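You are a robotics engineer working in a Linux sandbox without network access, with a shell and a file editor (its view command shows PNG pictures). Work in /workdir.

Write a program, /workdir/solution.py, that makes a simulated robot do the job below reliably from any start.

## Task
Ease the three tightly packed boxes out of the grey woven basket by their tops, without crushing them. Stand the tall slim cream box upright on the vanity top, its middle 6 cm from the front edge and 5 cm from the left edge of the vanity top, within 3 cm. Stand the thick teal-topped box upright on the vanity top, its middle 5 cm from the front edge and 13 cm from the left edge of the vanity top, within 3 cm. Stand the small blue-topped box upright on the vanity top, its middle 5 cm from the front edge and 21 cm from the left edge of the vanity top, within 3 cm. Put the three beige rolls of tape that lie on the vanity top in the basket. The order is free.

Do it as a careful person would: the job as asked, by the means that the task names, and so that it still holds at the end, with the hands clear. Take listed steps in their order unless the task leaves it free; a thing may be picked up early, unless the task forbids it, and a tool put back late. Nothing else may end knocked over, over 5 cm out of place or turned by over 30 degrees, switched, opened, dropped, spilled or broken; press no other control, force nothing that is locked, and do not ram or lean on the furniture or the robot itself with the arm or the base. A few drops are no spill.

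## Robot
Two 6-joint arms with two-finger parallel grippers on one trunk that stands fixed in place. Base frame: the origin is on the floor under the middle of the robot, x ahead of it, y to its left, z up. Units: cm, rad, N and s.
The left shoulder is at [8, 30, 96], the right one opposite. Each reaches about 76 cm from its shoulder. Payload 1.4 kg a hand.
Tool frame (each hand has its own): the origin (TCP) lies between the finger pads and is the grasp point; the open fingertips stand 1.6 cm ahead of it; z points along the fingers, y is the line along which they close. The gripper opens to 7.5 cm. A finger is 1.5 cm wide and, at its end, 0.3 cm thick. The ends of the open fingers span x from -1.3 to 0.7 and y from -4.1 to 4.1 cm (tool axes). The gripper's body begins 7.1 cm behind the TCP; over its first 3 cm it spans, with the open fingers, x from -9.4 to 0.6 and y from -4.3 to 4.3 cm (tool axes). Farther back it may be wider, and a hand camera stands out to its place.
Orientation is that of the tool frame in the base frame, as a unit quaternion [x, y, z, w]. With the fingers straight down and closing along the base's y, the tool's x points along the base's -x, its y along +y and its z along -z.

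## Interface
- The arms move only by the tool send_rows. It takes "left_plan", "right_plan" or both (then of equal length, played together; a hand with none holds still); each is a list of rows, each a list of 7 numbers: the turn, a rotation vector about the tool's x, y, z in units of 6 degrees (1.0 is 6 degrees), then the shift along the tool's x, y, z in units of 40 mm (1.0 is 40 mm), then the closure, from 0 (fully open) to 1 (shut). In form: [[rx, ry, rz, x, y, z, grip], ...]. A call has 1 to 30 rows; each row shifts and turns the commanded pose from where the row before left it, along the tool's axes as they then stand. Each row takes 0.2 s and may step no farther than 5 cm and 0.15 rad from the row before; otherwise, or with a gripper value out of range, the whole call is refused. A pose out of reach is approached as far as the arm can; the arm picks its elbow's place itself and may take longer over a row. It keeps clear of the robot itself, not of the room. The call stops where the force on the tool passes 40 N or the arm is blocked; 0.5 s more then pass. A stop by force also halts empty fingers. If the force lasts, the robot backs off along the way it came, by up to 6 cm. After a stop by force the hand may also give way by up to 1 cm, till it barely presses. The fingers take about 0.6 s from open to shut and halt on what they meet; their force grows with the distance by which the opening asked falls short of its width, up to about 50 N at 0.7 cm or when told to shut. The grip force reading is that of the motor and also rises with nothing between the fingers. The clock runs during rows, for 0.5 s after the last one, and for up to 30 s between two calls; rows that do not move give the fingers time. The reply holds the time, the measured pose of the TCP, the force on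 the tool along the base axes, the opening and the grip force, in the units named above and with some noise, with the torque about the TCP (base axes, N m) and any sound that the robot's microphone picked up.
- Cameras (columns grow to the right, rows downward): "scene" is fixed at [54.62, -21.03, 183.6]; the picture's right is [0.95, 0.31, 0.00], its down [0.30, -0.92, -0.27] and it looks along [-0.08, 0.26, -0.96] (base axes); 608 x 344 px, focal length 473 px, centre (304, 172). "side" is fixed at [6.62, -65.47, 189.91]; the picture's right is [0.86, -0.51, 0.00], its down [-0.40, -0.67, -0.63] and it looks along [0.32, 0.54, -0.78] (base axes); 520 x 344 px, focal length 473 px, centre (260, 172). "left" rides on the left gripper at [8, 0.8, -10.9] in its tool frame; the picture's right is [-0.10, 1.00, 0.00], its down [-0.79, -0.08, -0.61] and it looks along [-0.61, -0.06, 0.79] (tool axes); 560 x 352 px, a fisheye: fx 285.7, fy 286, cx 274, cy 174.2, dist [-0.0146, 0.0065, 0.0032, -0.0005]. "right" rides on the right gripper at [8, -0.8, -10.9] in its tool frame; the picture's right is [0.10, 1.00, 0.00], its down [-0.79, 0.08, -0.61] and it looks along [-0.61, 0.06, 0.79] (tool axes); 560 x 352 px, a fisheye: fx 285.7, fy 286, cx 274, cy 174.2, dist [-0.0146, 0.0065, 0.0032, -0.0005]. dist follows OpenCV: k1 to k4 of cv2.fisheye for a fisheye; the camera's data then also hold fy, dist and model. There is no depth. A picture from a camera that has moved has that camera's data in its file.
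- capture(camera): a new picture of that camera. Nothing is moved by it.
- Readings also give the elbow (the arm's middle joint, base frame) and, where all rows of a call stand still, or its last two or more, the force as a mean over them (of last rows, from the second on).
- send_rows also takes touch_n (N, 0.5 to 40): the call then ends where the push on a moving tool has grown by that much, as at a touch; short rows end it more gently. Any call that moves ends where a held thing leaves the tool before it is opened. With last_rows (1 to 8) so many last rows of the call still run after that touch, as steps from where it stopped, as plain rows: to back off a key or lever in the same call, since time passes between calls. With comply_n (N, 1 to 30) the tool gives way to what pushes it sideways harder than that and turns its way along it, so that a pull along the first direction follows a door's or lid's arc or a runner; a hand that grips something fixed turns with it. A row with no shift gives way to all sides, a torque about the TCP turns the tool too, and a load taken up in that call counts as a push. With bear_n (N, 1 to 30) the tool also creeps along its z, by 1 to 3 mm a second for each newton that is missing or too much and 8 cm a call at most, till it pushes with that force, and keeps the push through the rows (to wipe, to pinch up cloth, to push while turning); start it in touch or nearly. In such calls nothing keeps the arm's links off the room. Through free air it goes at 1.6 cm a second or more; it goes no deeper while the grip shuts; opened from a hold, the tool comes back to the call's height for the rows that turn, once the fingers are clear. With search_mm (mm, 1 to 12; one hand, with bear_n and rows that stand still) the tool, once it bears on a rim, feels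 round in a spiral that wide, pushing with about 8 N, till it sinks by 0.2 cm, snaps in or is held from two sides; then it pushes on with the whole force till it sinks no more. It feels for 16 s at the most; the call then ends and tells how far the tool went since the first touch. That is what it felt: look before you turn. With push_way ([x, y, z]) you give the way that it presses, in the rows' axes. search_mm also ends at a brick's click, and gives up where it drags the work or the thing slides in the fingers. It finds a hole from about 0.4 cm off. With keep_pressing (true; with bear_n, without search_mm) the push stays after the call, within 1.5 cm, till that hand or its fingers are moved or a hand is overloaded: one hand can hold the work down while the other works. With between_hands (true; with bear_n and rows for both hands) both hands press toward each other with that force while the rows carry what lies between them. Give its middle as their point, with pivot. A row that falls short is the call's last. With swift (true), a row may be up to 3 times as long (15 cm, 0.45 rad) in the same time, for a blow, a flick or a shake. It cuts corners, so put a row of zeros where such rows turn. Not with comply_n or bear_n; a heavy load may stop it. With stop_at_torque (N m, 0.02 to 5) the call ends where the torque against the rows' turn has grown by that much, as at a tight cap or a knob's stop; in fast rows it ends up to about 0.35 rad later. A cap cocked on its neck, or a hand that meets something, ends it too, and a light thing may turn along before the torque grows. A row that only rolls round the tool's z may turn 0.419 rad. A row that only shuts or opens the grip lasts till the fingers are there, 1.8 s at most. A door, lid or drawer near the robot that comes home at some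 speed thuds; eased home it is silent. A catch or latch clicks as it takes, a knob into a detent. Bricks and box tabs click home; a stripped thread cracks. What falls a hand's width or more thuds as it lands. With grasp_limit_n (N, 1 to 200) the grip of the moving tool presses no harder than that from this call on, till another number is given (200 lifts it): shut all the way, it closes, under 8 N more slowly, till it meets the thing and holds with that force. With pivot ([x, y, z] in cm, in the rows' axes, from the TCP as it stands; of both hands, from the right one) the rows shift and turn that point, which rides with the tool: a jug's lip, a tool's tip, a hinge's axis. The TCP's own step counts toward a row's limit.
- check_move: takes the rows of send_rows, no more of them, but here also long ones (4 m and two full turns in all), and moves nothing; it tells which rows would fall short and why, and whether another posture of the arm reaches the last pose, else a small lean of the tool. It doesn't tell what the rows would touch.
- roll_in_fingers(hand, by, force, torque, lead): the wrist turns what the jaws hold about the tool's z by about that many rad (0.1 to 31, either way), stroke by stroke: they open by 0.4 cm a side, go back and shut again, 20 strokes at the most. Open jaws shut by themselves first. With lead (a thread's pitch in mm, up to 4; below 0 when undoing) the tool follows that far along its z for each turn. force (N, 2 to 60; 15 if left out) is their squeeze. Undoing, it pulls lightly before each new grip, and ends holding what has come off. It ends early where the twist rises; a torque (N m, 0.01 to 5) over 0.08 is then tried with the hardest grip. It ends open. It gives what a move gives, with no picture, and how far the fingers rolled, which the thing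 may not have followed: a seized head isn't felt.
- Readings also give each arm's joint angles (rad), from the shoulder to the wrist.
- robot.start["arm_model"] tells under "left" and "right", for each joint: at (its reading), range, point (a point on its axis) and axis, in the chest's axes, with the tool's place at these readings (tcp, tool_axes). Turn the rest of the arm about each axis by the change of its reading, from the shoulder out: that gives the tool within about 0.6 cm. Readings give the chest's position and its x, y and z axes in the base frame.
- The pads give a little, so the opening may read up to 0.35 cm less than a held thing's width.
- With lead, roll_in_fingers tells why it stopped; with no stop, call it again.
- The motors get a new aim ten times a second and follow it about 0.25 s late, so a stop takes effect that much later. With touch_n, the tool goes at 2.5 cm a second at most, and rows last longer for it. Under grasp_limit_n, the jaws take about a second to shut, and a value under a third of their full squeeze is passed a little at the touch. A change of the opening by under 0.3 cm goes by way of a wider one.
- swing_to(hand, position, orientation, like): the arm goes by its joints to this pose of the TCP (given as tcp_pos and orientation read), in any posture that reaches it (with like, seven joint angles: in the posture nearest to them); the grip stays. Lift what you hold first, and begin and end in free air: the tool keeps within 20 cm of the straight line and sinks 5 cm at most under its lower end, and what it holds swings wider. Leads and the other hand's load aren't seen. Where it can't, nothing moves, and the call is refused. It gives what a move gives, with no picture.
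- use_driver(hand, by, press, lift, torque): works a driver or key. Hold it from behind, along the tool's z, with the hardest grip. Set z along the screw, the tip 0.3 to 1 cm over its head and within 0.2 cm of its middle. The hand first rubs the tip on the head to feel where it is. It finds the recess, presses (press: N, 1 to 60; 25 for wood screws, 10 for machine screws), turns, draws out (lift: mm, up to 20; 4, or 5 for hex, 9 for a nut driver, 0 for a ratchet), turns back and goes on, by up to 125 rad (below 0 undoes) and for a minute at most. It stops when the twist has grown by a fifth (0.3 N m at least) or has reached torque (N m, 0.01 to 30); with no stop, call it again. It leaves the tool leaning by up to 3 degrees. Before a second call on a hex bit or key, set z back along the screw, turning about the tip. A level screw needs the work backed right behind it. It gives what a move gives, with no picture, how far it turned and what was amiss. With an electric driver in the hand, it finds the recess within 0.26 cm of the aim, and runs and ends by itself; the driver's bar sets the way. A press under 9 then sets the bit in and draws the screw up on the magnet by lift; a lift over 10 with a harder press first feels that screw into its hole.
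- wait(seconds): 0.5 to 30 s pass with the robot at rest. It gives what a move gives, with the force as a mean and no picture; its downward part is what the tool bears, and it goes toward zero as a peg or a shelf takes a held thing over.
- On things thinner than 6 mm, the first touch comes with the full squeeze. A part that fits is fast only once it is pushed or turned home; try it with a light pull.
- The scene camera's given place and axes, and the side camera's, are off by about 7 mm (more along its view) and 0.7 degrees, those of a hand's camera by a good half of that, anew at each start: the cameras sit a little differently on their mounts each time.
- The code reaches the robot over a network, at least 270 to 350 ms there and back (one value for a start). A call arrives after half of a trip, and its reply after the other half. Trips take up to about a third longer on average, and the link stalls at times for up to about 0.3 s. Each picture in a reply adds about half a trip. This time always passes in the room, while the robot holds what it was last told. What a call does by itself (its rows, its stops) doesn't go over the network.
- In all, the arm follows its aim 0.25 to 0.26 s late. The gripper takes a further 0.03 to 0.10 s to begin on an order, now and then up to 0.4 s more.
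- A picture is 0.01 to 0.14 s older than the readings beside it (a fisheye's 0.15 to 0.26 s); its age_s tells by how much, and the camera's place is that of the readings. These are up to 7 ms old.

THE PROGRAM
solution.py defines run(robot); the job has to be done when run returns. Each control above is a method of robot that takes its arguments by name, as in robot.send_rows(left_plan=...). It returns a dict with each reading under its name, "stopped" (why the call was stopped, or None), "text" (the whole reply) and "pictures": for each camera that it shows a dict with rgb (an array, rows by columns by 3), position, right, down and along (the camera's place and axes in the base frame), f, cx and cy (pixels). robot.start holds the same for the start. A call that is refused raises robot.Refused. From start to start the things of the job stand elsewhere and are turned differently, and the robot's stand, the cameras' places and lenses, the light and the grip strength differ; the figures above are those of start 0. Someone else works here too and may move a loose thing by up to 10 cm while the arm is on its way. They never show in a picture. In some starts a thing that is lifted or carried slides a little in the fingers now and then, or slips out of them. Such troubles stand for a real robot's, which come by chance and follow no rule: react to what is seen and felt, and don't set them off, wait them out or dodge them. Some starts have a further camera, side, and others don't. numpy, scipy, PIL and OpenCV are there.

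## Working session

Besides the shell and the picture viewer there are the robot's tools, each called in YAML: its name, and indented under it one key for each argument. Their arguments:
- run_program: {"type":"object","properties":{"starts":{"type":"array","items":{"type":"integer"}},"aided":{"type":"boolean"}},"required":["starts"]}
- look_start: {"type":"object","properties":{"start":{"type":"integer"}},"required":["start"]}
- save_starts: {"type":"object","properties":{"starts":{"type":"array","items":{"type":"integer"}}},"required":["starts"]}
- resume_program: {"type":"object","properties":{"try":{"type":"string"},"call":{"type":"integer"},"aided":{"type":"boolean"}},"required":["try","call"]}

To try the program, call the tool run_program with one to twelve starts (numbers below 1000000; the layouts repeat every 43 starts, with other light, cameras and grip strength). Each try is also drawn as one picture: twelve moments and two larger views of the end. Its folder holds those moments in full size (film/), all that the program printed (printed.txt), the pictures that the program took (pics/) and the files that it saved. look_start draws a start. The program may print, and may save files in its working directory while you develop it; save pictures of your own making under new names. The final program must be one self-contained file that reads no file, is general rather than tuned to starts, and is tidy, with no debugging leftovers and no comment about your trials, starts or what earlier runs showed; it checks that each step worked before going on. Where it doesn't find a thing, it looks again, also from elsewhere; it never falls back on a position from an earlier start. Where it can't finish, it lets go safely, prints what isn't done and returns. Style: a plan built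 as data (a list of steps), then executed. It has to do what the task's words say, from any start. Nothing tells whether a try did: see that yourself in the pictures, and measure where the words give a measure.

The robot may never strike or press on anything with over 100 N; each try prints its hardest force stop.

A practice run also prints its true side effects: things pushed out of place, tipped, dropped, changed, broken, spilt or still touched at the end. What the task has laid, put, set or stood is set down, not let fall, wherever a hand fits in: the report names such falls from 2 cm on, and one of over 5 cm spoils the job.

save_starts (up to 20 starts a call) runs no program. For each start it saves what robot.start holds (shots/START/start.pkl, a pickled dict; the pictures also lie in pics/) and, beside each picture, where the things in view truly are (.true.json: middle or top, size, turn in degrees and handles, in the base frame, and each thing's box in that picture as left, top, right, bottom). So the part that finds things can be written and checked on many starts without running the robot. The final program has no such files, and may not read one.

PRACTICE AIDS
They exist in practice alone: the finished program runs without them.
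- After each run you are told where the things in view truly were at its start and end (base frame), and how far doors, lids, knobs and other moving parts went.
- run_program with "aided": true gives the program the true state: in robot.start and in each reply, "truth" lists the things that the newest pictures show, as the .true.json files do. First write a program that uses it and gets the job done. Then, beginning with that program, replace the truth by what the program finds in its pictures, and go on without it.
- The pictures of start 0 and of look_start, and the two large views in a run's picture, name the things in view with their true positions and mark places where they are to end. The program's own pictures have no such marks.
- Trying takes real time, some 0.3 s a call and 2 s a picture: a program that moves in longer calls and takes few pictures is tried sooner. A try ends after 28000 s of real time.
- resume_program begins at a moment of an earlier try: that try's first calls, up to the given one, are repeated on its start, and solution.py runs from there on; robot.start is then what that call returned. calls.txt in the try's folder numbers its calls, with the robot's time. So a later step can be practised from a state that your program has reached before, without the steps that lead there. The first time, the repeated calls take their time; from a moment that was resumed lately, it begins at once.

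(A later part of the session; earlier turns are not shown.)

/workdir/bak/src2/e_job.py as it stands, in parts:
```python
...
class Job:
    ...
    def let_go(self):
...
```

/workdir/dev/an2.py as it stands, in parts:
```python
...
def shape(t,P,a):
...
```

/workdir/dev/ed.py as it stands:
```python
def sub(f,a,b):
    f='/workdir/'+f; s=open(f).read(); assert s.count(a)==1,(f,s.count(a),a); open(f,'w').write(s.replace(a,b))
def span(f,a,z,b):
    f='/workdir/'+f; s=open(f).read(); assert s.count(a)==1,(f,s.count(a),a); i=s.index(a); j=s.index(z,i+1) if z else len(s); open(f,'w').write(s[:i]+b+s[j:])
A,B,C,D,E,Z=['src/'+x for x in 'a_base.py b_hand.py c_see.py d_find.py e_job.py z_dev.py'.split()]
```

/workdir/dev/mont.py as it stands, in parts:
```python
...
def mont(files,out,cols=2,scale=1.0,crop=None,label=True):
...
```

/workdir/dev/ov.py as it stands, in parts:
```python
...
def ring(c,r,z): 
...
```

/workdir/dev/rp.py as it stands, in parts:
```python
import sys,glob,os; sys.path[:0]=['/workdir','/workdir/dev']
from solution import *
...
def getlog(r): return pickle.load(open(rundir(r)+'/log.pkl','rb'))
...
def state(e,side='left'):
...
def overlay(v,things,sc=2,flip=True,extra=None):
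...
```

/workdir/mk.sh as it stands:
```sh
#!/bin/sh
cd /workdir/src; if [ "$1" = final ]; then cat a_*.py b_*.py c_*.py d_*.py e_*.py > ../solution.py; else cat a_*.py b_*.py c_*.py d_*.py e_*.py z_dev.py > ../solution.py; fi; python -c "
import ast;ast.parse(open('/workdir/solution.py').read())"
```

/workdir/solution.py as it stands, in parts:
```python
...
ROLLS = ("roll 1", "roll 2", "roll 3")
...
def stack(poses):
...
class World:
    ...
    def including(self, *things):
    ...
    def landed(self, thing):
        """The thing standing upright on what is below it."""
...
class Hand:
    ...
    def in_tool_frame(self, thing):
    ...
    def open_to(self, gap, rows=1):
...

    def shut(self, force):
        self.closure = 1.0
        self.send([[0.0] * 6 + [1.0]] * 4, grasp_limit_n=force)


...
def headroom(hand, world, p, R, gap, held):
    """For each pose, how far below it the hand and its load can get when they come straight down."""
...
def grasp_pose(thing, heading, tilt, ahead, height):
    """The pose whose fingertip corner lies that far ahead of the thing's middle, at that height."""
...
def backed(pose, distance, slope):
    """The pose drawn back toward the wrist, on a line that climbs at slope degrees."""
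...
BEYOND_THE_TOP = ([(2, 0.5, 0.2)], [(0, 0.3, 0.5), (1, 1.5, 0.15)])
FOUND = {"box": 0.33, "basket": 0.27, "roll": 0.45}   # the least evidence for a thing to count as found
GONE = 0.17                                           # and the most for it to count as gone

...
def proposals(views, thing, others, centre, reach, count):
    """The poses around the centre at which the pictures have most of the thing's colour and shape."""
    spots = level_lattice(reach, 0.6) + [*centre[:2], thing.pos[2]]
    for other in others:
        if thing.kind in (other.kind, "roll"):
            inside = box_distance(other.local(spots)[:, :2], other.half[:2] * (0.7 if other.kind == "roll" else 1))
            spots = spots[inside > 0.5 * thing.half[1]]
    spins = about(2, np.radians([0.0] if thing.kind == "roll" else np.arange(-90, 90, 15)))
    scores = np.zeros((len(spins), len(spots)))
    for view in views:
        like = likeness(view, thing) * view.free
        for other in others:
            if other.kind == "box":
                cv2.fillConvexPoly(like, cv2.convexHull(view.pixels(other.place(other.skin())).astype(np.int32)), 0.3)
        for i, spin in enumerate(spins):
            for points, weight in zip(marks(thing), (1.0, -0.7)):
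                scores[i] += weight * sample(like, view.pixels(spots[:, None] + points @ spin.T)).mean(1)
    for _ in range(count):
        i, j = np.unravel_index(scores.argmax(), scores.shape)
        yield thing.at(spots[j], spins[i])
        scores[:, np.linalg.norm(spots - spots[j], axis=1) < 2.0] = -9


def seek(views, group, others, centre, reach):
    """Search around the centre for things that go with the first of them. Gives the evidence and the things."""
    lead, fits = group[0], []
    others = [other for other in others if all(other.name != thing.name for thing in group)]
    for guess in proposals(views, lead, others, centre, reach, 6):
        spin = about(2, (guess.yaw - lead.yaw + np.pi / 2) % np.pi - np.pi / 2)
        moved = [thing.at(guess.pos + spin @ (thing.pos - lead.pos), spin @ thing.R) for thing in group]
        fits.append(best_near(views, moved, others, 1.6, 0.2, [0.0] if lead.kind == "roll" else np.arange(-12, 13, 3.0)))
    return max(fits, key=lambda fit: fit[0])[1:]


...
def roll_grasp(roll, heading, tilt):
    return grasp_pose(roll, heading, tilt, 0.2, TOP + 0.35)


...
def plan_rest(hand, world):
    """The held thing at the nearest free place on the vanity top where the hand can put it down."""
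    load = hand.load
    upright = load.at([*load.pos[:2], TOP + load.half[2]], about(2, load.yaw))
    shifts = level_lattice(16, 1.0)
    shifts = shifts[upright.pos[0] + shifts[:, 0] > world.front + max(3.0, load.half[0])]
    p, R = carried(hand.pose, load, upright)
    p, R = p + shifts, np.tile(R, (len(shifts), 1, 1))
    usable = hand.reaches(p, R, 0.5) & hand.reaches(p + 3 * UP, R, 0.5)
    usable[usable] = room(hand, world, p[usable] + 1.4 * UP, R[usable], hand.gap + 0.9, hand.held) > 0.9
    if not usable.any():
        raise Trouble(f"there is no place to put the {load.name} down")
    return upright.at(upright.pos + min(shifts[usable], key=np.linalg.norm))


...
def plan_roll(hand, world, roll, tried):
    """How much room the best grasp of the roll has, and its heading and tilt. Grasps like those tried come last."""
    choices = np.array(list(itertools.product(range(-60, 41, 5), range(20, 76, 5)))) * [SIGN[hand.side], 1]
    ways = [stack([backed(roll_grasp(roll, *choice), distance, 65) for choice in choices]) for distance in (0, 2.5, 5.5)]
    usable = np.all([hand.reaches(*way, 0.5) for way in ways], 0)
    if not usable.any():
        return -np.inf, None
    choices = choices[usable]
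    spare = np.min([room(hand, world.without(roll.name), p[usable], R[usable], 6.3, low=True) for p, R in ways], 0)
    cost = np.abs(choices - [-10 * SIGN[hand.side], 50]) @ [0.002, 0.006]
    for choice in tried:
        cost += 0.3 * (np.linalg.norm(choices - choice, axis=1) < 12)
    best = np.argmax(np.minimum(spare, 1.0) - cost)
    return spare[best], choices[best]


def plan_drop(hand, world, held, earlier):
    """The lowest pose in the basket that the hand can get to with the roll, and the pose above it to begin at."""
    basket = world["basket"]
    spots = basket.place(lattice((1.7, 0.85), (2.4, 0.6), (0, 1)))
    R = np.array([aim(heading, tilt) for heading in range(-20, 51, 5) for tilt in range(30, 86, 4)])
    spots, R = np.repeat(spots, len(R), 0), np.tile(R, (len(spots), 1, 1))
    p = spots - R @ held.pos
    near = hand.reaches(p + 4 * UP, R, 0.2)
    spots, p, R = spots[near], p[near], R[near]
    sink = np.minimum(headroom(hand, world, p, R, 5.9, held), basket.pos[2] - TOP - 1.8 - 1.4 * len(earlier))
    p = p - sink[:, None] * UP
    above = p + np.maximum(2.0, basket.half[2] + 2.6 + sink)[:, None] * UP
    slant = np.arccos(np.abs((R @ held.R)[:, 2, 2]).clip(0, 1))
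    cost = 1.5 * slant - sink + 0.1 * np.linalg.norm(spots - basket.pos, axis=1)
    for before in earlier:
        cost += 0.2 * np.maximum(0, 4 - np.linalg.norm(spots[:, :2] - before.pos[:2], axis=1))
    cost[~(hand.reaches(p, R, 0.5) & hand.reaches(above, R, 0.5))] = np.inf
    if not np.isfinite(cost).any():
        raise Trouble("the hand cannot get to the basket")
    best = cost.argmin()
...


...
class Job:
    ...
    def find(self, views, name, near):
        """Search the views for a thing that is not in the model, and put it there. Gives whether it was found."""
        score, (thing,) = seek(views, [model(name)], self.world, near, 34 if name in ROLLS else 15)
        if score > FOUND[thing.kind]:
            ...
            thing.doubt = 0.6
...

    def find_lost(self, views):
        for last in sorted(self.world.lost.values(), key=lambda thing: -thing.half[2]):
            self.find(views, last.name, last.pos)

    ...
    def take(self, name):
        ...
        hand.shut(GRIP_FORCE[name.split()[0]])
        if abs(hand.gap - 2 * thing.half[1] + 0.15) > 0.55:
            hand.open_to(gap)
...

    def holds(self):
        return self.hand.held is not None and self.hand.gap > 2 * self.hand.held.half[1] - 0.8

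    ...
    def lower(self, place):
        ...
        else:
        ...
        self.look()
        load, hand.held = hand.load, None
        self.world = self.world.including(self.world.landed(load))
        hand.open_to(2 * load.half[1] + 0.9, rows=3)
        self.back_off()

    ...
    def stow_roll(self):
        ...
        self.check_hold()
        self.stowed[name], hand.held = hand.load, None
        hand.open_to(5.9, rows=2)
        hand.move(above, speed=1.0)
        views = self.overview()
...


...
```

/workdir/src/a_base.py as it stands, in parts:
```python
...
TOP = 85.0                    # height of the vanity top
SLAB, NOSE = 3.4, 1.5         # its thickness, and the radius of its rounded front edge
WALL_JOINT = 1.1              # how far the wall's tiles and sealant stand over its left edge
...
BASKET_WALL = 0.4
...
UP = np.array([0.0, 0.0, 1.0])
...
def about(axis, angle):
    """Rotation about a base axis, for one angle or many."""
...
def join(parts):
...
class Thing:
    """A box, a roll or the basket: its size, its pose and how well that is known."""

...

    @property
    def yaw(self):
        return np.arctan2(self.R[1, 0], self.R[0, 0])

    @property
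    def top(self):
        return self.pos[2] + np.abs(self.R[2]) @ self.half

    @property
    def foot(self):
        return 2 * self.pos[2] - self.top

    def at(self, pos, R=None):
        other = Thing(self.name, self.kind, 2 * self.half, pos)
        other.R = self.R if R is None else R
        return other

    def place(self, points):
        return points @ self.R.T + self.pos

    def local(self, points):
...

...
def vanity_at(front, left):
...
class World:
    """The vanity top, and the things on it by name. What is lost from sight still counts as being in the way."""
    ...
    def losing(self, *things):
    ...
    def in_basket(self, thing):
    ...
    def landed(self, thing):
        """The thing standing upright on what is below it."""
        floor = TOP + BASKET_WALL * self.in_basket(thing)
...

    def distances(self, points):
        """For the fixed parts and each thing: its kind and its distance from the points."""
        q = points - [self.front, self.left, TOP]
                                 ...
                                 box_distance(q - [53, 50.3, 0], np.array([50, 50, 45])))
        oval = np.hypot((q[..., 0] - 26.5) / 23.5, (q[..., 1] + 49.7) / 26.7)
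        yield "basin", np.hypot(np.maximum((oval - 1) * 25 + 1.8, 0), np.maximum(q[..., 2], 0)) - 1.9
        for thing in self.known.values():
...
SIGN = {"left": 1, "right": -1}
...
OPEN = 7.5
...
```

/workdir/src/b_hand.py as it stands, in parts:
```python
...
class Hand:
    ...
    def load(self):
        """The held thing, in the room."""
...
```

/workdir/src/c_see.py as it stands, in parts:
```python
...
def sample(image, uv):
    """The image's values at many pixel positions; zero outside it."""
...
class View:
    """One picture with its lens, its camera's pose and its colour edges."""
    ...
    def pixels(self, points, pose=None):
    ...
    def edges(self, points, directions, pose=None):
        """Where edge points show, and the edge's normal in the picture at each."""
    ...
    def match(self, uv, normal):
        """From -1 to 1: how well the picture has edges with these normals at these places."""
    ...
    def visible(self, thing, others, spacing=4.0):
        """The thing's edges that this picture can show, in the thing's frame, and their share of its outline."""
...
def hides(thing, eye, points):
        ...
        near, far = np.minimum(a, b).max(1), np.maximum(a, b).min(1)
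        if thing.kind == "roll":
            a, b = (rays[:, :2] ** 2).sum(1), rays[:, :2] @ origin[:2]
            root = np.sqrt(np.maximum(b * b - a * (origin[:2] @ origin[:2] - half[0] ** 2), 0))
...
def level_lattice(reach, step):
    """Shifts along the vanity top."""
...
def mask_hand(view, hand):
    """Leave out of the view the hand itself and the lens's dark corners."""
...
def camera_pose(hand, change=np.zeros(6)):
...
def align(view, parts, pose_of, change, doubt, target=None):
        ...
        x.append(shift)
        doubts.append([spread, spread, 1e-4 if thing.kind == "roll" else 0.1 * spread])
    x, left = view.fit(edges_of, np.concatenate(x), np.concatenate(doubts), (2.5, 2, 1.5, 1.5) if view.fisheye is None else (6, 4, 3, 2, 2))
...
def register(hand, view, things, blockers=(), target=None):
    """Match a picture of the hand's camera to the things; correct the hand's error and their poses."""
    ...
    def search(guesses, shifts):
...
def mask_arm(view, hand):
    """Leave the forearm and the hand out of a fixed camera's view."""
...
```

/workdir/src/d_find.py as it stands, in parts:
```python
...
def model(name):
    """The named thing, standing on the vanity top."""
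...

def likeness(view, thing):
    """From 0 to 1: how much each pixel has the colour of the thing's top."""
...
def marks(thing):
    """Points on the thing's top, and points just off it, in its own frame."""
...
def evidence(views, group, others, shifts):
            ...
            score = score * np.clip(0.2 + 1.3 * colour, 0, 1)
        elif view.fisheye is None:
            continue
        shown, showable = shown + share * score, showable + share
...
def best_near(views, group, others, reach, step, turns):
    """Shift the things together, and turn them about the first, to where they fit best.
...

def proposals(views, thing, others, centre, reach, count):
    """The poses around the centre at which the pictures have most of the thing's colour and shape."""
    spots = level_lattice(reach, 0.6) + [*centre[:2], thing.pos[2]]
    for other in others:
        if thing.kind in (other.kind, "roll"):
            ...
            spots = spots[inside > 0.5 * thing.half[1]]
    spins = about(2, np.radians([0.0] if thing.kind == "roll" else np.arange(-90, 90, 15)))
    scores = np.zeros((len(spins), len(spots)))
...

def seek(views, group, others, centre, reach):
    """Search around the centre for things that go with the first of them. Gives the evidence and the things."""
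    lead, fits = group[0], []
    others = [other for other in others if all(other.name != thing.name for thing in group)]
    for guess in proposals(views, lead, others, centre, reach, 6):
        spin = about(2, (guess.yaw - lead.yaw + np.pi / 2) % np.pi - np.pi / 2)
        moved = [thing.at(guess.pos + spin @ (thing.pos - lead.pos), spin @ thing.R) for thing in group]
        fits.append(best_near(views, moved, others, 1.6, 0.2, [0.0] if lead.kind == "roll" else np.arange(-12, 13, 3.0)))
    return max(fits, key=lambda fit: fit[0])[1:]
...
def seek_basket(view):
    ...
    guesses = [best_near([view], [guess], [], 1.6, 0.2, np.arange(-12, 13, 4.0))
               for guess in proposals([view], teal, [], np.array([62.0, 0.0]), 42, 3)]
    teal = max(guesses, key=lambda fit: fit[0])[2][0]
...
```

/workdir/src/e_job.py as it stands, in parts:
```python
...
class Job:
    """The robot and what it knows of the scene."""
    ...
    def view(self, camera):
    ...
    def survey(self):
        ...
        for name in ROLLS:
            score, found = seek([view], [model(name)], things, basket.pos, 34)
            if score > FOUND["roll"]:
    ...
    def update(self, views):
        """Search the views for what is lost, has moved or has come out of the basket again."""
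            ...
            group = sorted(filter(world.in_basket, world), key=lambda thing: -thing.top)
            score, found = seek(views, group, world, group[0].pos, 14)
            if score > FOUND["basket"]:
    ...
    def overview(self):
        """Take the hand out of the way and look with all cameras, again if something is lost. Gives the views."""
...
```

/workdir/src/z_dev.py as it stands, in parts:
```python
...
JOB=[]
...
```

View /tmp/m.png

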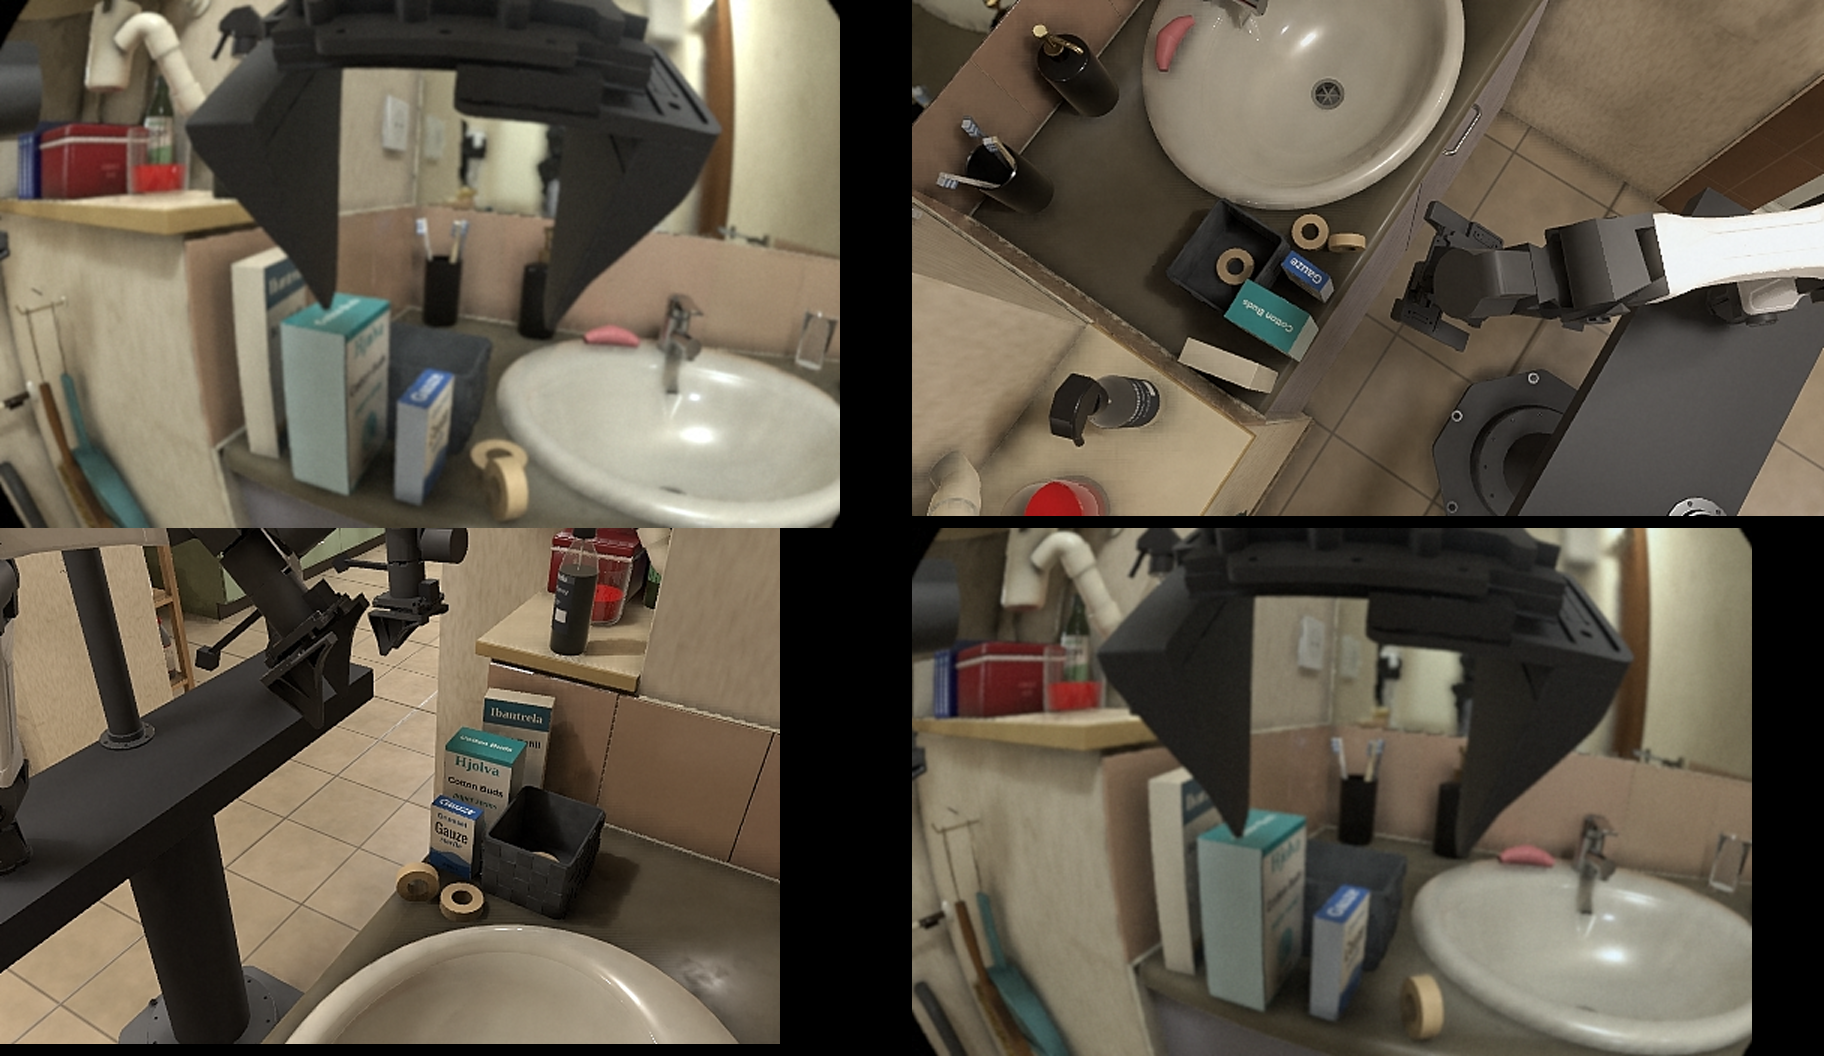

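```bash
cd /workdir && rm -rf bak/src5 && cp -r src bak/src5 && cat > /tmp/e1.py <<'EOF'
import sys; sys.path.insert(0,'/workdir/dev')
from ed import *
sub(A,'''    def at(self, pos, R=None):
        other''','''    @property
    def on_edge(self):
        return self.kind == "roll" and abs(self.R[2, 2]) < 0.7

    @property
    def is_round(self):
        """Whether it is the same however it is turned on the spot."""
        return self.kind == "roll" and not self.on_edge

    def width(self, way=(0, 1, 0)):
        """Its size between jaws that close that way."""
        return 2 * self.half[np.abs(way @ self.R).argmax()]

    def standing(self, floor):
        """The thing set level at that height."""
        R = about(2, self.yaw) @ about(0, np.pi / 2 * self.on_edge)
        return self.at([*self.pos[:2], floor + np.abs(R[2]) @ self.half], R)

    def at(self, pos, R=None):
        other''')
span(A,'''        """The thing standing upright on what is below it."""''','''
    def distances''','''        """The thing standing on what is below it."""
        return thing.standing(TOP + BASKET_WALL * self.in_basket(thing))
''')
sub(C,'''1e-4 if thing.kind == "roll" else''','''1e-4 if thing.is_round else''')
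sub(D,'''def likeness(view, thing):''','''def models(name):
    """The named thing in each way that it may stand: a roll can also land on its edge."""
    thing = model(name)
    return [thing, thing.at(thing.pos, about(0, np.pi / 2)).standing(TOP)] if thing.kind == "roll" else [thing]


def likeness(view, thing):''')
sub(D,'''    if thing.kind == "roll":
        on, off = ring''','''    if thing.on_edge:
        tread = [(*(x * point), side * z) for point in ring[2:7] for side in (-0.5, 0.5)]
        return np.array(tread), np.insert(ring * (x + 1.3), 1, 0.0, axis=1)
    if thing.kind == "roll":
        on, off = ring''')
sub(D,'''np.radians([0.0] if thing.kind == "roll" else np.arange(-90, 90, 15)))''','''np.radians([0.0] if thing.is_round else np.arange(-90, 90, 15))) @ thing.R''')
sub(D,'''[0.0] if lead.kind == "roll" else''','''[0.0] if lead.is_round else''')
EOF
python /tmp/e1.py && ./mk.sh && cat > /tmp/t52.py <<'EOF'
import sys,time; sys.path.insert(0,'/workdir/dev')
from rp import *
def views_of(Lg,ks):
    vs=[]
    for k in ks:
        e=Lg[k]; h,w=state(e); v=View(e['pic'])
        if e['cam'] not in SIGN:
            v.pose=e['cams'].get(e['cam']) or v.pose; mask_arm(v,h)
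        else:
            mask_hand(v,h); v.pose=camera_pose(h); register(h,v,[*w],[w.vanity])
        vs.append(v)
    return vs,w
if __name__=='__main__':
  Lg=getlog('030_start171')
  for ks in [(64,),(64,65),(66,67),(66,67,68),(79,),(79,80),(81,82),(81,82,83),(84,85,86),(90,91,92),(81,),(83,)]:
    vs,w=views_of(Lg,ks); out=[]
    for m in models('roll 3'):
        t=time.time(); s,(th,)=seek(vs,[m],w,np.array([56,-7,86.]),34); out.append(f'{s:.2f} {th.pos} {np.degrees(th.yaw):.0f} {time.time()-t:.1f}s')
    print(ks,out)
EOF
python /tmp/t52.py; grep survey runs/030_start171/log.txt
```

```text
(64,) ['0.18 [74.4 25.6 85.8] 0 0.1s', '0.47 [67.6  23.4  87.58] 3 0.3s']
(64, 65) ['0.18 [48.4 21.2 85.8] 0 0.1s', '0.36 [58.2  23.   87.58] 0 0.5s']
(66, 67) ['0.10 [48.6 21.4 85.8] 0 0.1s', '0.45 [55.4  -6.2  87.58] 33 0.6s']
(66, 67, 68) ['0.10 [48.6 21.4 85.8] 0 0.1s', '0.49 [55.4  -6.2  87.58] 33 0.8s']
(79,) ['0.18 [74.4 25.6 85.8] 0 0.0s', '0.45 [68.2  23.4  87.58] 0 0.3s']
(79, 80) ['0.17 [48.6 25.  85.8] 0 0.1s', '0.36 [ 37.8  -33.    87.58] -36 0.4s']
(81, 82) ['0.11 [48.6 21.4 85.8] 0 0.1s', '0.50 [55.2  -6.2  87.58] 33 0.5s']
(81, 82, 83) ['0.11 [48.6 21.4 85.8] 0 0.1s', '0.53 [55.2  -6.2  87.58] 33 0.8s']
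(84, 85, 86) ['0.12 [48.6 21.4 85.8] 0 0.1s', '0.23 [50.6  21.6  87.58] 54 0.8s']
(90, 91, 92) ['0.10 [48.6 21.4 85.8] 0 0.1s', '0.53 [55.2  -6.2  87.58] 33 0.8s']
(81,) ['0.08 [43.4 14.6 85.8] 0 0.1s', '0.43 [55.2  -6.2  87.58] 30 0.3s']
(83,) ['0.23 [54.2 -4.6 85.8] 0 0.0s', '0.54 [55.4  -6.4  87.58] 27 0.3s']
  survey shift [0.0 1.2 0.0] F,L off [0.1 0.1] ['scene', 'side'] [] 8s
```

```bash
cd /workdir && cat > /tmp/t53.py <<'EOF'
import sys,time; sys.path.insert(0,'/workdir/dev'); sys.path.insert(0,'/tmp')
from rp import *
from t52 import views_of
Lg=getlog('030_start171')
vs,w=views_of(Lg,(81,82,83))
ims=[]
for dz in (0,-0.1,-0.2,-0.3):
    m=models('roll 3')[1]; m=m.at(np.array([55.2,-6.2,87.58+dz]),about(2,np.radians(32))@m.R)
    f,s,(th,)=best_near(vs,[m],w,0.6,0.05,np.arange(-8,9,2.))
    print(dz,s,th.pos,np.degrees(th.yaw))
    for v in vs:
        P,T,sh=v.visible(th,w,3.0); e=v.match(*v.edges(th.place(P),T@th.R.T)).mean()
        top=th.place(marks(th)[0]); c=sample(likeness(v,th),v.pixels(top)); ti=sample(v.tint,v.pixels(top))
        print('   edges %.2f colour %.2f share %.2f'%(e,c.mean(),sh),ti.mean(0))
        if dz==-0.2:
            im=overlay(v,[th],8,False); u,q=(v.pixels(th.pos)*8).astype(int); ims.append(im[max(0,q-220):q+220,max(0,u-220):u+220])
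mont(ims,'/tmp/m.png',3)
EOF
python /tmp/t53.py
```

```text
0 0.5276115630466032 [55.25 -6.2  87.58] 31.999999999999993
   edges 0.47 colour 0.72 share 1.00 [ 0.36  0.05 -0.09]
   edges 0.59 colour 0.69 share 1.00 [ 0.39  0.06 -0.1 ]
   edges 0.59 colour 0.70 share 1.00 [ 0.39  0.05 -0.07]
-0.1 0.53661670685381 [55.25 -6.2  87.48] 31.999999999999993
   edges 0.47 colour 0.76 share 1.00 [ 0.39  0.06 -0.09]
   edges 0.59 colour 0.69 share 1.00 [ 0.39  0.06 -0.1 ]
   edges 0.60 colour 0.74 share 1.00 [ 0.41  0.05 -0.08]
-0.2 0.5259937768200775 [55.25 -6.2  87.38] 31.999999999999993
   edges 0.44 colour 0.78 share 1.00 [ 0.4   0.06 -0.1 ]
   edges 0.58 colour 0.69 share 1.00 [ 0.39  0.06 -0.1 ]
   edges 0.60 colour 0.76 share 1.00 [ 0.41  0.05 -0.08]
-0.3 0.5036852440902236 [55.25 -6.2  87.28] 31.999999999999993
   edges 0.42 colour 0.78 share 1.00 [ 0.4   0.06 -0.1 ]
   edges 0.58 colour 0.69 share 1.00 [ 0.39  0.06 -0.1 ]
   edges 0.57 colour 0.73 share 1.00 [ 0.38  0.05 -0.09]
```

View /tmp/m.png

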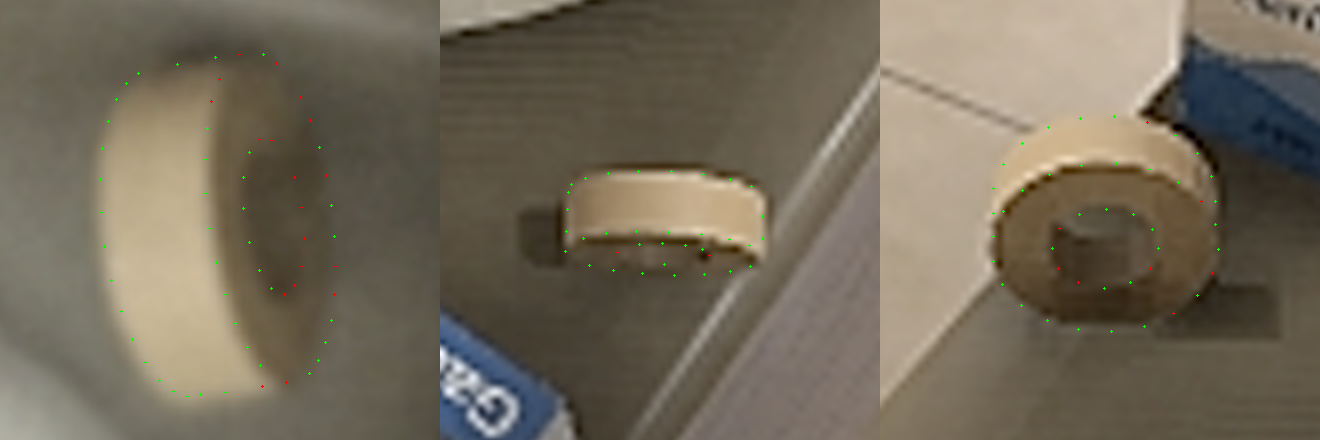

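```bash
cd /workdir && cat > /tmp/e2.py <<'EOF'
import sys; sys.path.insert(0,'/workdir/dev')
from ed import *
sub(A,'''    def distances(self, points):
        """For the fixed''','''    def from_basin(self, points):
        """How far points are beyond the basin's rim, seen from above."""
        return 25 * np.hypot((points[..., 0] - self.front - 26.5) / 23.5, (points[..., 1] - self.left + 49.7) / 26.7) - 25

    def on_top(self, points):
        """Those of the points that are over the flat of the vanity top."""
        return points[(points[:, 0] > self.front) & (points[:, 1] < self.left - WALL_JOINT) & (self.from_basin(points) > 0)]

    def distances(self, points):
        """For the fixed''')
sub(A,'''        oval = np.hypot((q[..., 0] - 26.5) / 23.5, (q[..., 1] + 49.7) / 26.7)
        yield "basin", np.hypot(np.maximum((oval - 1) * 25 + 1.8, 0), np.maximum(q[..., 2], 0)) - 1.9''',
'''        yield "basin", np.hypot(np.maximum(self.from_basin(points) + 1.8, 0), np.maximum(q[..., 2], 0)) - 1.9''')
sub(D,'''def proposals(views, thing, others, centre, reach, count):
    """The poses around the centre at which the pictures have most of the thing's colour and shape."""
    spots = level_lattice(reach, 0.6) + [*centre[:2], thing.pos[2]]
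''','''def around(centre, reach):
    """Spots to search."""
    return level_lattice(reach, 0.6) + centre


def proposals(views, thing, others, spots, count):
    """The poses over these spots at which the pictures have most of the thing's colour and shape."""
    spots = spots * [1, 1, 0] + thing.pos[2] * UP
''')
sub(D,'''def seek(views, group, others, centre, reach):
    """Search around the centre for things''','''def seek(views, group, others, spots):
    """Search the spots for things''')
sub(D,'''proposals(views, lead, others, centre, reach, 6)''','''proposals(views, lead, others, spots, 6)''')
sub(D,'''proposals([view], teal, [], np.array([62.0, 0.0]), 42, 3)''','''proposals([view], teal, [], around([62.0, 0.0, TOP], 42), 3)''')
sub(E,'''things, basket.pos, 34)''','''things, around(basket.pos, 34))''')
sub(E,'''world, group[0].pos, 14)''','''world, around(group[0].pos, 14))''')
EOF
python /tmp/e2.py && ./mk.sh && cat > /tmp/t54.py <<'EOF'
import sys,time; sys.path.insert(0,'/workdir/dev'); sys.path.insert(0,'/tmp')
from rp import *
from t52 import views_of
runs=sorted(glob.glob('/workdir/runs/030_start*')+glob.glob('/workdir/runs/028_start*'))[int(sys.argv[1])::2]
for r in runs:
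    Lg=pickle.load(open(r+'/log.pkl','rb')); k=0; out=[]
    while k<len(Lg):
        e=Lg[k]
        if e['step']==('overview',) and e['world']:
            ks=[k]
            while k+1<len(Lg) and Lg[k+1]['step']==('overview',) and Lg[k+1]['t']-Lg[k]['t']<1.5 and Lg[k+1]['cam'] not in [Lg[j]['cam'] for j in ks]: k+=1; ks.append(k)
            vs,w=views_of(Lg,ks)
            s,(th,)=seek(vs,[models('roll 9')[1]],w,w.on_top(around(w['basket'].pos,34)))
            tr=[x['centre'] for x in Lg[ks[-1]]['truth'] if 'tape' in x['name'] and np.linalg.norm(np.array(x['centre'])-th.pos)<4]
            out.append(f'{len(ks)}:{s:.2f}'+(f'{th.pos[:2]-[w.front,w.left]}' if s>.25 else '')+('R' if tr else ''))
        k+=1
    print(r[-12:],' '.join(out),flush=True)
EOF
(python /tmp/t54.py 0 > /tmp/o0 & python /tmp/t54.py 1 > /tmp/o1; wait); cat /tmp/o0 /tmp/o1
```

```text
028_start101 2:0.00 3:0.78[5.36 0.03]
028_start108 2:0.12R 3:0.12 2:0.00 3:0.83[ 7.79 -0.5 ]
028_start121 2:0.00 3:0.21
030_start135 2:0.00 3:0.17 2:0.14 3:0.10 2:0.06 3:0.09 2:0.10 3:0.15
030_start141 2:0.00 3:0.00 2:0.00 3:0.00 2:0.00 3:0.00 2:0.00 3:0.00
030_start147 2:0.30[  0.32 -29.29] 3:0.40[ 8.15 -0.54] 2:0.12R 3:0.18 2:0.15 3:0.05 2:0.16 3:0.15 2:0.06 3:0.15
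030_start157 2:0.18R 3:0.00 2:0.00 3:0.16R 2:0.07 3:0.13R 2:0.05 3:0.37[7.49 0.33] 2:0.12 3:0.37[ 7.12 -0.1 ]
030_start164 1:0.36[ 0.01 -0.41] 2:0.08 1:0.00 2:0.08 1:0.32[-0.45  0.42] 2:0.75[6.55 0.42] 1:0.33[-0.04 -0.37] 2:0.75[ 5.97 -0.17]
030_start170 2:0.19 3:0.12 2:0.18 3:0.12 2:0.18 3:0.04 2:0.17 3:0.13
028_start104 2:0.00 3:0.81[ 6.68 -8.67]
028_start110 2:0.00 3:0.73[ 5.28 -0.75]
/028_start97 2:0.00 3:0.17
030_start140 2:0.36[  0.53 -31.66] 3:0.70[ 6.67 -1.6 ] 2:0.22R 3:0.77[ 8.37 -0.57] 2:0.00 3:0.83[ 8.6  -0.37] 2:0.20 3:0.83[ 8.6  -0.36]
030_start146 2:0.00 3:0.08R 2:0.20R 3:0.11R 2:0.00 3:0.08 2:0.00 3:0.08 2:0.32[ 0.54 -6.67] 3:0.78[ 5.32 -0.29] 2:0.00 3:0.66[ 5.54 -0.2 ]
030_start153 2:0.15 3:0.11R 2:0.13R 3:0.13R 2:0.20R 3:0.80[ 4.57 -1.21] 2:0.00 3:0.59[6.36 0.43] 2:0.00 3:0.62[6.19 0.21]
030_start159 2:0.18R 3:0.64[10.55 -5.06] 2:0.00 3:0.00 2:0.00 3:0.51[ 7.36 -1.42] 2:0.00 3:0.58[ 7.77 -1.2 ]
030_start168 2:0.20 3:0.20 2:0.18 3:0.18 2:0.20 3:0.19 2:0.19 3:0.19 2:0.19 3:0.19 2:0.20 3:0.21 2:0.18 3:0.20 2:0.19 3:0.20
030_start171 2:0.00 3:0.09 2:0.00 3:0.50[  3.43 -27.33]R 3:0.00 2:0.09 3:0.52[  3.22 -27.37]R 3:0.00 2:0.33[  3.22 -27.52]R 3:0.53[  3.22 -27.38]R 3:0.00 2:0.32[  3.22 -27.53]R 3:0.53[  3.22 -27.39]R 3:0.00 2:0.29[  3.22 -27.52]R 3:0.52[  3.22 -27.38]R 3:0.00 2:0.33[  3.02 -27.52]R 3:0.52[  3.02 -27.51]R 3:0.00 2:0.34[  3.22 -27.52]R 3:0.52[  3.22 -27.51]R 3:0.00 2:0.30[  3.22 -27.51]R 3:0.53[  3.22 -27.38]R 3:0.00 2:0.11 3:0.52[  3.22 -27.39]R 3:0.00
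```

```bash
cd /workdir && cat > /tmp/e3.py <<'EOF'
import sys; sys.path.insert(0,'/workdir/dev')
from ed import *
sub(D,'''        elif view.fisheye is None:
            continue''','''        elif view.fisheye is None or thing.kind == "roll":
            continue''')
EOF
python /tmp/e3.py && ./mk.sh && (python /tmp/t54.py 0 > /tmp/o0 & python /tmp/t54.py 1 > /tmp/o1; wait); cat /tmp/o0 /tmp/o1
```

```text
028_start101 2:0.00 3:0.00
028_start108 2:0.12R 3:0.12 2:0.00 3:0.20
028_start121 2:0.00 3:0.21
030_start135 2:0.00 3:0.17 2:0.14 3:0.10 2:0.06 3:0.09 2:0.10 3:0.10
030_start141 2:0.00 3:0.00 2:0.00 3:0.00 2:0.00 3:0.00 2:0.00 3:0.00
030_start147 2:0.30[  0.32 -29.29] 3:0.00 2:0.12R 3:0.15 2:0.15 3:0.05 2:0.16 3:0.15 2:0.06 3:0.15
030_start157 2:0.18R 3:0.00 2:0.00 3:0.16R 2:0.07 3:0.13R 2:0.05 3:0.05 2:0.12 3:0.05
030_start164 1:0.36[ 0.01 -0.41] 2:0.08 1:0.00 2:0.08 1:0.32[-0.45  0.42] 2:0.00 1:0.33[-0.04 -0.37] 2:0.00
030_start170 2:0.19 3:0.12 2:0.18 3:0.12 2:0.18 3:0.04 2:0.17 3:0.13
028_start104 2:0.00 3:0.38[ 7.68 -1.67]
028_start110 2:0.00 3:0.00
/028_start97 2:0.00 3:0.04
030_start140 2:0.36[  0.53 -31.66] 3:0.00 2:0.22R 3:0.00 2:0.00 3:0.24 2:0.20 3:0.24
030_start146 2:0.00 3:0.08R 2:0.20R 3:0.11R 2:0.00 3:0.08 2:0.00 3:0.08 2:0.32[ 0.54 -6.67] 3:0.00 2:0.00 3:0.00
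030_start153 2:0.15 3:0.11R 2:0.13R 3:0.13R 2:0.20R 3:0.00 2:0.00 3:0.00 2:0.00 3:0.00
030_start159 2:0.18R 3:0.00 2:0.00 3:0.00 2:0.00 3:0.00 2:0.00 3:0.00
030_start168 2:0.20 3:0.20 2:0.18 3:0.18 2:0.20 3:0.19 2:0.19 3:0.19 2:0.19 3:0.19 2:0.20 3:0.21 2:0.18 3:0.20 2:0.19 3:0.20
030_start171 2:0.00 3:0.09 2:0.00 3:0.50[  3.43 -27.33]R 3:0.00 2:0.09 3:0.52[  3.22 -27.37]R 3:0.00 2:0.33[  3.22 -27.52]R 3:0.53[  3.22 -27.38]R 3:0.00 2:0.32[  3.22 -27.53]R 3:0.53[  3.22 -27.39]R 3:0.00 2:0.29[  3.22 -27.52]R 3:0.52[  3.22 -27.38]R 3:0.00 2:0.33[  3.02 -27.52]R 3:0.52[  3.02 -27.51]R 3:0.00 2:0.34[  3.22 -27.52]R 3:0.52[  3.22 -27.51]R 3:0.00 2:0.30[  3.22 -27.51]R 3:0.53[  3.22 -27.38]R 3:0.00 2:0.11 3:0.52[  3.22 -27.39]R 3:0.00
```

```bash
cd /workdir && cat > /tmp/e4.py <<'EOF'
import sys; sys.path.insert(0,'/workdir/dev')
from ed import *
sub(A,'''        return points[(points[:, 0] > self.front) & (points[:, 1] < self.left - WALL_JOINT) & (self.from_basin(points) > 0)]''',
'''        flat = (points[:, 0] > self.front + NOSE) & (points[:, 1] < self.left - WALL_JOINT - 1.5)
        return points[flat & (self.from_basin(points) > 0)]''')
EOF
python /tmp/e4.py && ./mk.sh && (python /tmp/t54.py 0 > /tmp/o0 & python /tmp/t54.py 1 > /tmp/o1; wait); cat /tmp/o0 /tmp/o1
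```

```text
028_start101 2:0.00 3:0.00
028_start108 2:0.00 3:0.00 2:0.00 3:0.00
028_start121 2:0.00 3:0.00
030_start135 2:0.22R 3:0.08 2:0.01 3:0.10 2:0.08 3:0.09 2:0.10 3:0.04
030_start141 2:0.00 3:0.00 2:0.00 3:0.00 2:0.00 3:0.00 2:0.00 3:0.00
030_start147 2:0.19R 3:0.00 2:0.16 3:0.00 2:0.15 3:0.00 2:0.00 3:0.00 2:0.02 3:0.00
030_start157 2:0.00 3:0.00 2:0.00 3:0.14R 2:0.00 3:0.13R 2:0.00 3:0.00 2:0.00 3:0.00
030_start164 1:0.29[  4.21 -39.81]R 2:0.00 1:0.20 2:0.00 1:0.19 2:0.00 1:0.00 2:0.00
030_start170 2:0.19 3:0.12 2:0.18 3:0.12 2:0.18 3:0.04 2:0.17 3:0.01
028_start104 2:0.00 3:0.00
028_start110 2:0.00 3:0.00
/028_start97 2:0.00 3:0.04
030_start140 2:0.22R 3:0.00 2:0.22R 3:0.00 2:0.00 3:0.00 2:0.00 3:0.00
030_start146 2:0.00 3:0.01 2:0.20R 3:0.11R 2:0.00 3:0.11R 2:0.00 3:0.00 2:0.00 3:0.00 2:0.00 3:0.00
030_start153 2:0.00 3:0.20R 2:0.00 3:0.00 2:0.20R 3:0.00 2:0.00 3:0.00 2:0.20 3:0.00
030_start159 2:0.00 3:0.00 2:0.00 3:0.00 2:0.00 3:0.00 2:0.00 3:0.00
030_start168 2:0.20 3:0.20 2:0.18 3:0.18 2:0.20 3:0.19 2:0.19 3:0.19 2:0.19 3:0.19 2:0.20 3:0.21 2:0.18 3:0.20 2:0.19 3:0.20
030_start171 2:0.00 3:0.07R 2:0.00 3:0.50[  3.43 -27.33]R 3:0.00 2:0.00 3:0.52[  3.22 -27.37]R 3:0.00 2:0.33[  3.22 -27.52]R 3:0.53[  3.22 -27.38]R 3:0.00 2:0.32[  3.22 -27.53]R 3:0.53[  3.22 -27.39]R 3:0.00 2:0.29[  3.22 -27.52]R 3:0.52[  3.22 -27.38]R 3:0.00 2:0.33[  3.02 -27.52]R 3:0.52[  3.02 -27.51]R 3:0.00 2:0.34[  3.22 -27.52]R 3:0.52[  3.22 -27.51]R 3:0.00 2:0.30[  3.22 -27.51]R 3:0.53[  3.22 -27.38]R 3:0.00 2:0.00 3:0.52[  3.22 -27.39]R 3:0.00
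```

```bash
cd /workdir && cat > /tmp/e5.py <<'EOF'
import sys; sys.path.insert(0,'/workdir/dev')
from ed import *
sub(D,'''FOUND = {"box": 0.33, "basket": 0.27, "roll": 0.45}   # the least evidence for a thing to count as found
GONE = 0.17                                           # and the most for it to count as gone''',
'''# The least evidence for a thing to count as found, and the most for it to count as gone.
FOUND = {"box": 0.33, "basket": 0.27, "roll": 0.45, "roll on edge": 0.33}
GONE = 0.17''')
sub(D,'''    for _ in range(count):
        i, j''','''    for _ in range(min(count, len(spots))):
        i, j''')
sub(D,'''    lead, fits = group[0], []''','''    lead, fits = group[0], [(-np.inf, 0.0, group)]''')
span(E,'''        score, (thing,) = seek(views, [model(name)], self.world, near''','''
    def find_lost''','''        spots = self.world.on_top(around(near, 34 if name in ROLLS else 15))
        for guess in models(name):
            score, (thing,) = seek(views, [guess], self.world, spots)
            if score > FOUND["roll on edge" if thing.on_edge else thing.kind]:
                break
        else:
            return False
        if thing.kind == "box" and self.world.in_basket(thing):
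            thing, = best_near(views, [self.world.landed(thing)], self.world, 0.6, 0.1, [-2, 0, 2])[2]
        thing.doubt = 0.6
        self.world = self.world.including(thing)
        return True
''')
sub(E,'''    return grasp_pose(roll, heading, tilt, 0.2, TOP + 0.35)''','''    return grasp_pose(roll, heading, tilt, 0.2, TOP + (1.5 if roll.on_edge else 0.35))''')
sub(E,'''    upright = load.at([*load.pos[:2], TOP + load.half[2]], about(2, load.yaw))
''','''    upright = load.standing(TOP)
''')
sub(E,'''    ways = [stack([backed(roll_grasp(roll, *choice), distance, 65)''','''    if roll.on_edge:
        choices = choices[np.abs((choices[:, 0] - np.degrees(roll.yaw) + 45) % 90 - 45) < 8]
    ways = [stack([backed(roll_grasp(roll, *choice), distance, 65)''')
sub(E,'''headroom(hand, world, p, R, 5.9, held)''','''headroom(hand, world, p, R, held.width() + 0.75, held)''')
sub(E,'''    above = p + np.maximum(2.0, basket.half[2] + 2.6 + sink)[:, None] * UP
    slant = np.arccos(np.abs((R @ held.R)[:, 2, 2]).clip(0, 1))
''','''    slant = np.arccos(np.abs((R @ held.R)[:, 2, 2]).clip(0, 1))
    above = p + np.maximum(2.0, basket.half[2] + sink + np.maximum(2.6, 1.8 + held.half[0] * np.sin(slant)))[:, None] * UP
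''')
sub(E,'''        if abs(hand.gap - 2 * thing.half[1] + 0.15) > 0.55:''','''        if abs(hand.gap - hand.in_tool_frame(thing).width() + 0.15) > 0.55:''')
sub(E,'''self.hand.gap > 2 * self.hand.held.half[1] - 0.8''','''self.hand.gap > self.hand.held.width() - 0.8''')
sub(E,'''        load, hand.held = hand.load, None
        self.world = self.world.including(self.world.landed(load))
        hand.open_to(2 * load.half[1] + 0.9, rows=3)
''','''        self.world = self.world.including(self.world.landed(hand.load))
        hand.let_go(0.9, rows=3)
''')
sub(E,'''        self.stowed[name], hand.held = hand.load, None
        hand.open_to(5.9, rows=2)
''','''        self.stowed[name] = hand.load
        hand.let_go(0.75, rows=2)
''')
sub(B,'''    def shut(self, force):''','''    def let_go(self, wider, rows):
        width, self.held = self.held.width(), None
        self.open_to(width + wider, rows)

    def shut(self, force):''')
sub(A,'''    def width(self, way=(0, 1, 0)):
        """Its size between jaws that close that way."""
        return 2 * self.half[np.abs(way @ self.R).argmax()]''','''    def width(self):
        """Its size between jaws that close along y."""
        return 2 * self.half[np.abs(self.R[1]).argmax()]''')
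EOF
python /tmp/e5.py && ./mk.sh && grep -n "on_edge" solution.py
```

```text
129:    def on_edge(self):
135:        return self.kind == "roll" and not self.on_edge
143:        R = about(2, self.yaw) @ about(0, np.pi / 2 * self.on_edge)
991:    if thing.on_edge:
1159:    return grasp_pose(roll, heading, tilt, 0.2, TOP + (1.5 if roll.on_edge else 0.35))
1215:    if roll.on_edge:
1391:            if score > FOUND["roll on edge" if thing.on_edge else thing.kind]:
```

```bash
cd /workdir && cat >> src/z_dev.py <<'EOF'
RESUME=None
if RESUME:
    def _resume(j):
        Lg=pickle.load(open(f'/workdir/runs/{RESUME[0]}/log.pkl','rb')); k=RESUME[1]; JOB.append(j)
        def mk(d):
            t=Thing.__new__(Thing); t.__dict__.update(copy.deepcopy(d)); return t
        for e in Lg[:k+1]:
            h=j.hands[e['hand']['side']]; h.error,h.sightings,h.mount=(e['hand'][n] for n in ('error','sightings','mount')); j.hand=h
        for h in j.hands.values(): h.closure=float(np.clip(1-h.gap/OPEN,0,1))
        j.cameras=e['cams']; th=[mk(d) for d in e['world'][2]]; w=World(vanity_at(*e['world'][:2]),th)
        gone=[n for n in ROLLS if n not in w.things]; b=w['basket']
        j.stowed={n:model(n).at(b.pos) for n in gone[:RESUME[2]]}
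        j.world=w.losing(*[model(n).at(b.pos) for n in gone[RESUME[2]:]]); j.overview()
    Job.survey=_resume
EOF
./mk.sh; sed -n 150,175p runs/030_start171/calls.txt; grep -n -E " 3[45][0-9]\.[0-9] s" runs/030_start171/calls.txt
```

```text
150 268.1 s send_rows
151 268.4 s capture
152 271.0 s send_rows
153 271.4 s capture
154 275.4 s send_rows
155 277.2 s send_rows
156 282.5 s send_rows
157 283.9 s send_rows
158 286.1 s send_rows
159 286.5 s capture
160 287.0 s capture
161 290.8 s send_rows
162 292.5 s send_rows
163 292.8 s capture
164 294.0 s capture
165 294.6 s capture
166 298.0 s send_rows
167 299.3 s send_rows
168 299.6 s capture
169 300.8 s capture
170 301.3 s capture
171 302.5 s capture
172 309.3 s send_rows
173 311.2 s send_rows
174 311.6 s capture
175 312.3 s capture
189:189 341.1 s send_rows
190:190 343.2 s send_rows
191:191 343.5 s capture
192:192 344.1 s capture
193:193 350.0 s send_rows
194:194 351.6 s send_rows
195:195 352.0 s capture
196:196 353.2 s capture
197:197 353.8 s capture
198:198 357.4 s send_rows
199:199 358.6 s send_rows
200:200 359.0 s capture
```

```bash
cd /workdir && sed -i 's/^RESUME=None/RESUME=("030_start171",87,2)/' solution.py && grep -n "^RESUME" solution.py && sed -n 200,204p runs/030_start171/calls.txt
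```

```text
1880:RESUME=("030_start171",87,2)
200 359.0 s capture
201 360.0 s capture
202 360.6 s capture
203 361.9 s capture
204 365.4 s send_rows
```

resume_program:
  try: "030_start171"
  call: 199
  aided: true

```text
start 171: the program ran to its end; ended at 470 s after 68 calls; force stops 0; side effects: none; picture: runs/031_start171/film.png
truly, at the start (base frame, cm): scent refill box middle [67.2, 2.7, 94.5], turned 0.0 degrees; vanity top left end top [66.0, 8.5, 85.0], turned -90.0 degrees; cotton buds box middle [67.2, 7.1, 92.8], turned 0.0 degrees; gauze box middle [67.2, -0.2, 90.3], turned 0.0 degrees; plaster tape roll middle [60.5, -6.0, 85.8], turned -90.0 degrees; woven basket middle [67.2, 4.0, 89.4], turned -90.0 degrees; plaster tape roll middle [54.7, -7.0, 85.8], turned -90.0 degrees; plaster tape roll middle [54.7, -13.0, 85.8], turned -90.0 degrees; hand brush middle [45.2, 48.2, 74.8], turned -90.0 degrees; dustpan middle [48.2, 48.2, 73.6], turned -90.0 degrees; candle glass middle [59.8, 35.8, 111.7], turned -90.0 degrees; first aid tin middle [56.2, 46.8, 111.1], turned -90.0 degrees; first aid tin lid middle [56.2, 46.8, 115.5], turned to -0.0 degrees (shut 0.0, open 100.0); room spray bottle middle [60.4, 23.3, 117.9], turned -160.0 degrees; hand cream sachet middle [65.0, -65.0, 85.2], turned -90.0 degrees
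truly, at the end (base frame, cm): scent refill box middle [57.5, 15.6, 94.1], turned 13.0 degrees; vanity top left end top [66.0, 8.5, 85.0], turned -90.0 degrees; cotton buds box middle [56.6, 8.0, 92.4], turned 4.0 degrees; gauze box middle [56.7, 0.3, 89.9], turned -2.0 degrees; plaster tape roll middle [67.8, 3.6, 87.8], turned -82.0 degrees; woven basket middle [66.8, 4.3, 89.4], turned -90.0 degrees; plaster tape roll middle [67.8, 3.6, 90.8], turned -137.0 degrees; plaster tape roll middle [66.8, 4.2, 86.2], turned -108.0 degrees; candle glass middle [59.8, 35.8, 111.7], turned -90.0 degrees; first aid tin middle [56.2, 46.8, 111.1], turned -90.0 degrees; room spray bottle middle [60.4, 23.3, 117.9], turned -160.0 degrees; first aid tin lid middle [56.2, 46.8, 115.5], turned to -0.0 degrees (shut 0.0, open 100.0); spray trigger middle [59.5, 25.8, 123.8], turned to -0.0 degrees (shut 0.0, open 22.0); hand brush middle [45.2, 48.2, 74.8], turned -90.0 degrees; toothpaste box middle [58.4, 56.4, 113.0], turned -87.0 degrees; dustpan middle [48.2, 48.2, 73.6], turned -90.0 degrees
truly, parts that move: first aid tin lid turns from 0 (shut) to 100 (open) degrees: -0 at the start, -0 to -0 on the way, -0 at the end; spray trigger turns from 0 (shut) to 22 (open) degrees: -0 at the start, -0 to -0 on the way, -0 at the end; soap dispenser pump slides from 0 (shut) to 14 (open) mm: -0 at the start, -0 to -0 on the way, -0 at the end; left vanity door turns from 0 (shut) to 88 (open) degrees: 0 at the start, 0 to 0 on the way, 0 at the end
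put roll 3 of 3 in the basket: the roll 3 has moved
put roll 3 of 3 in the basket: the roll 3 has moved
```

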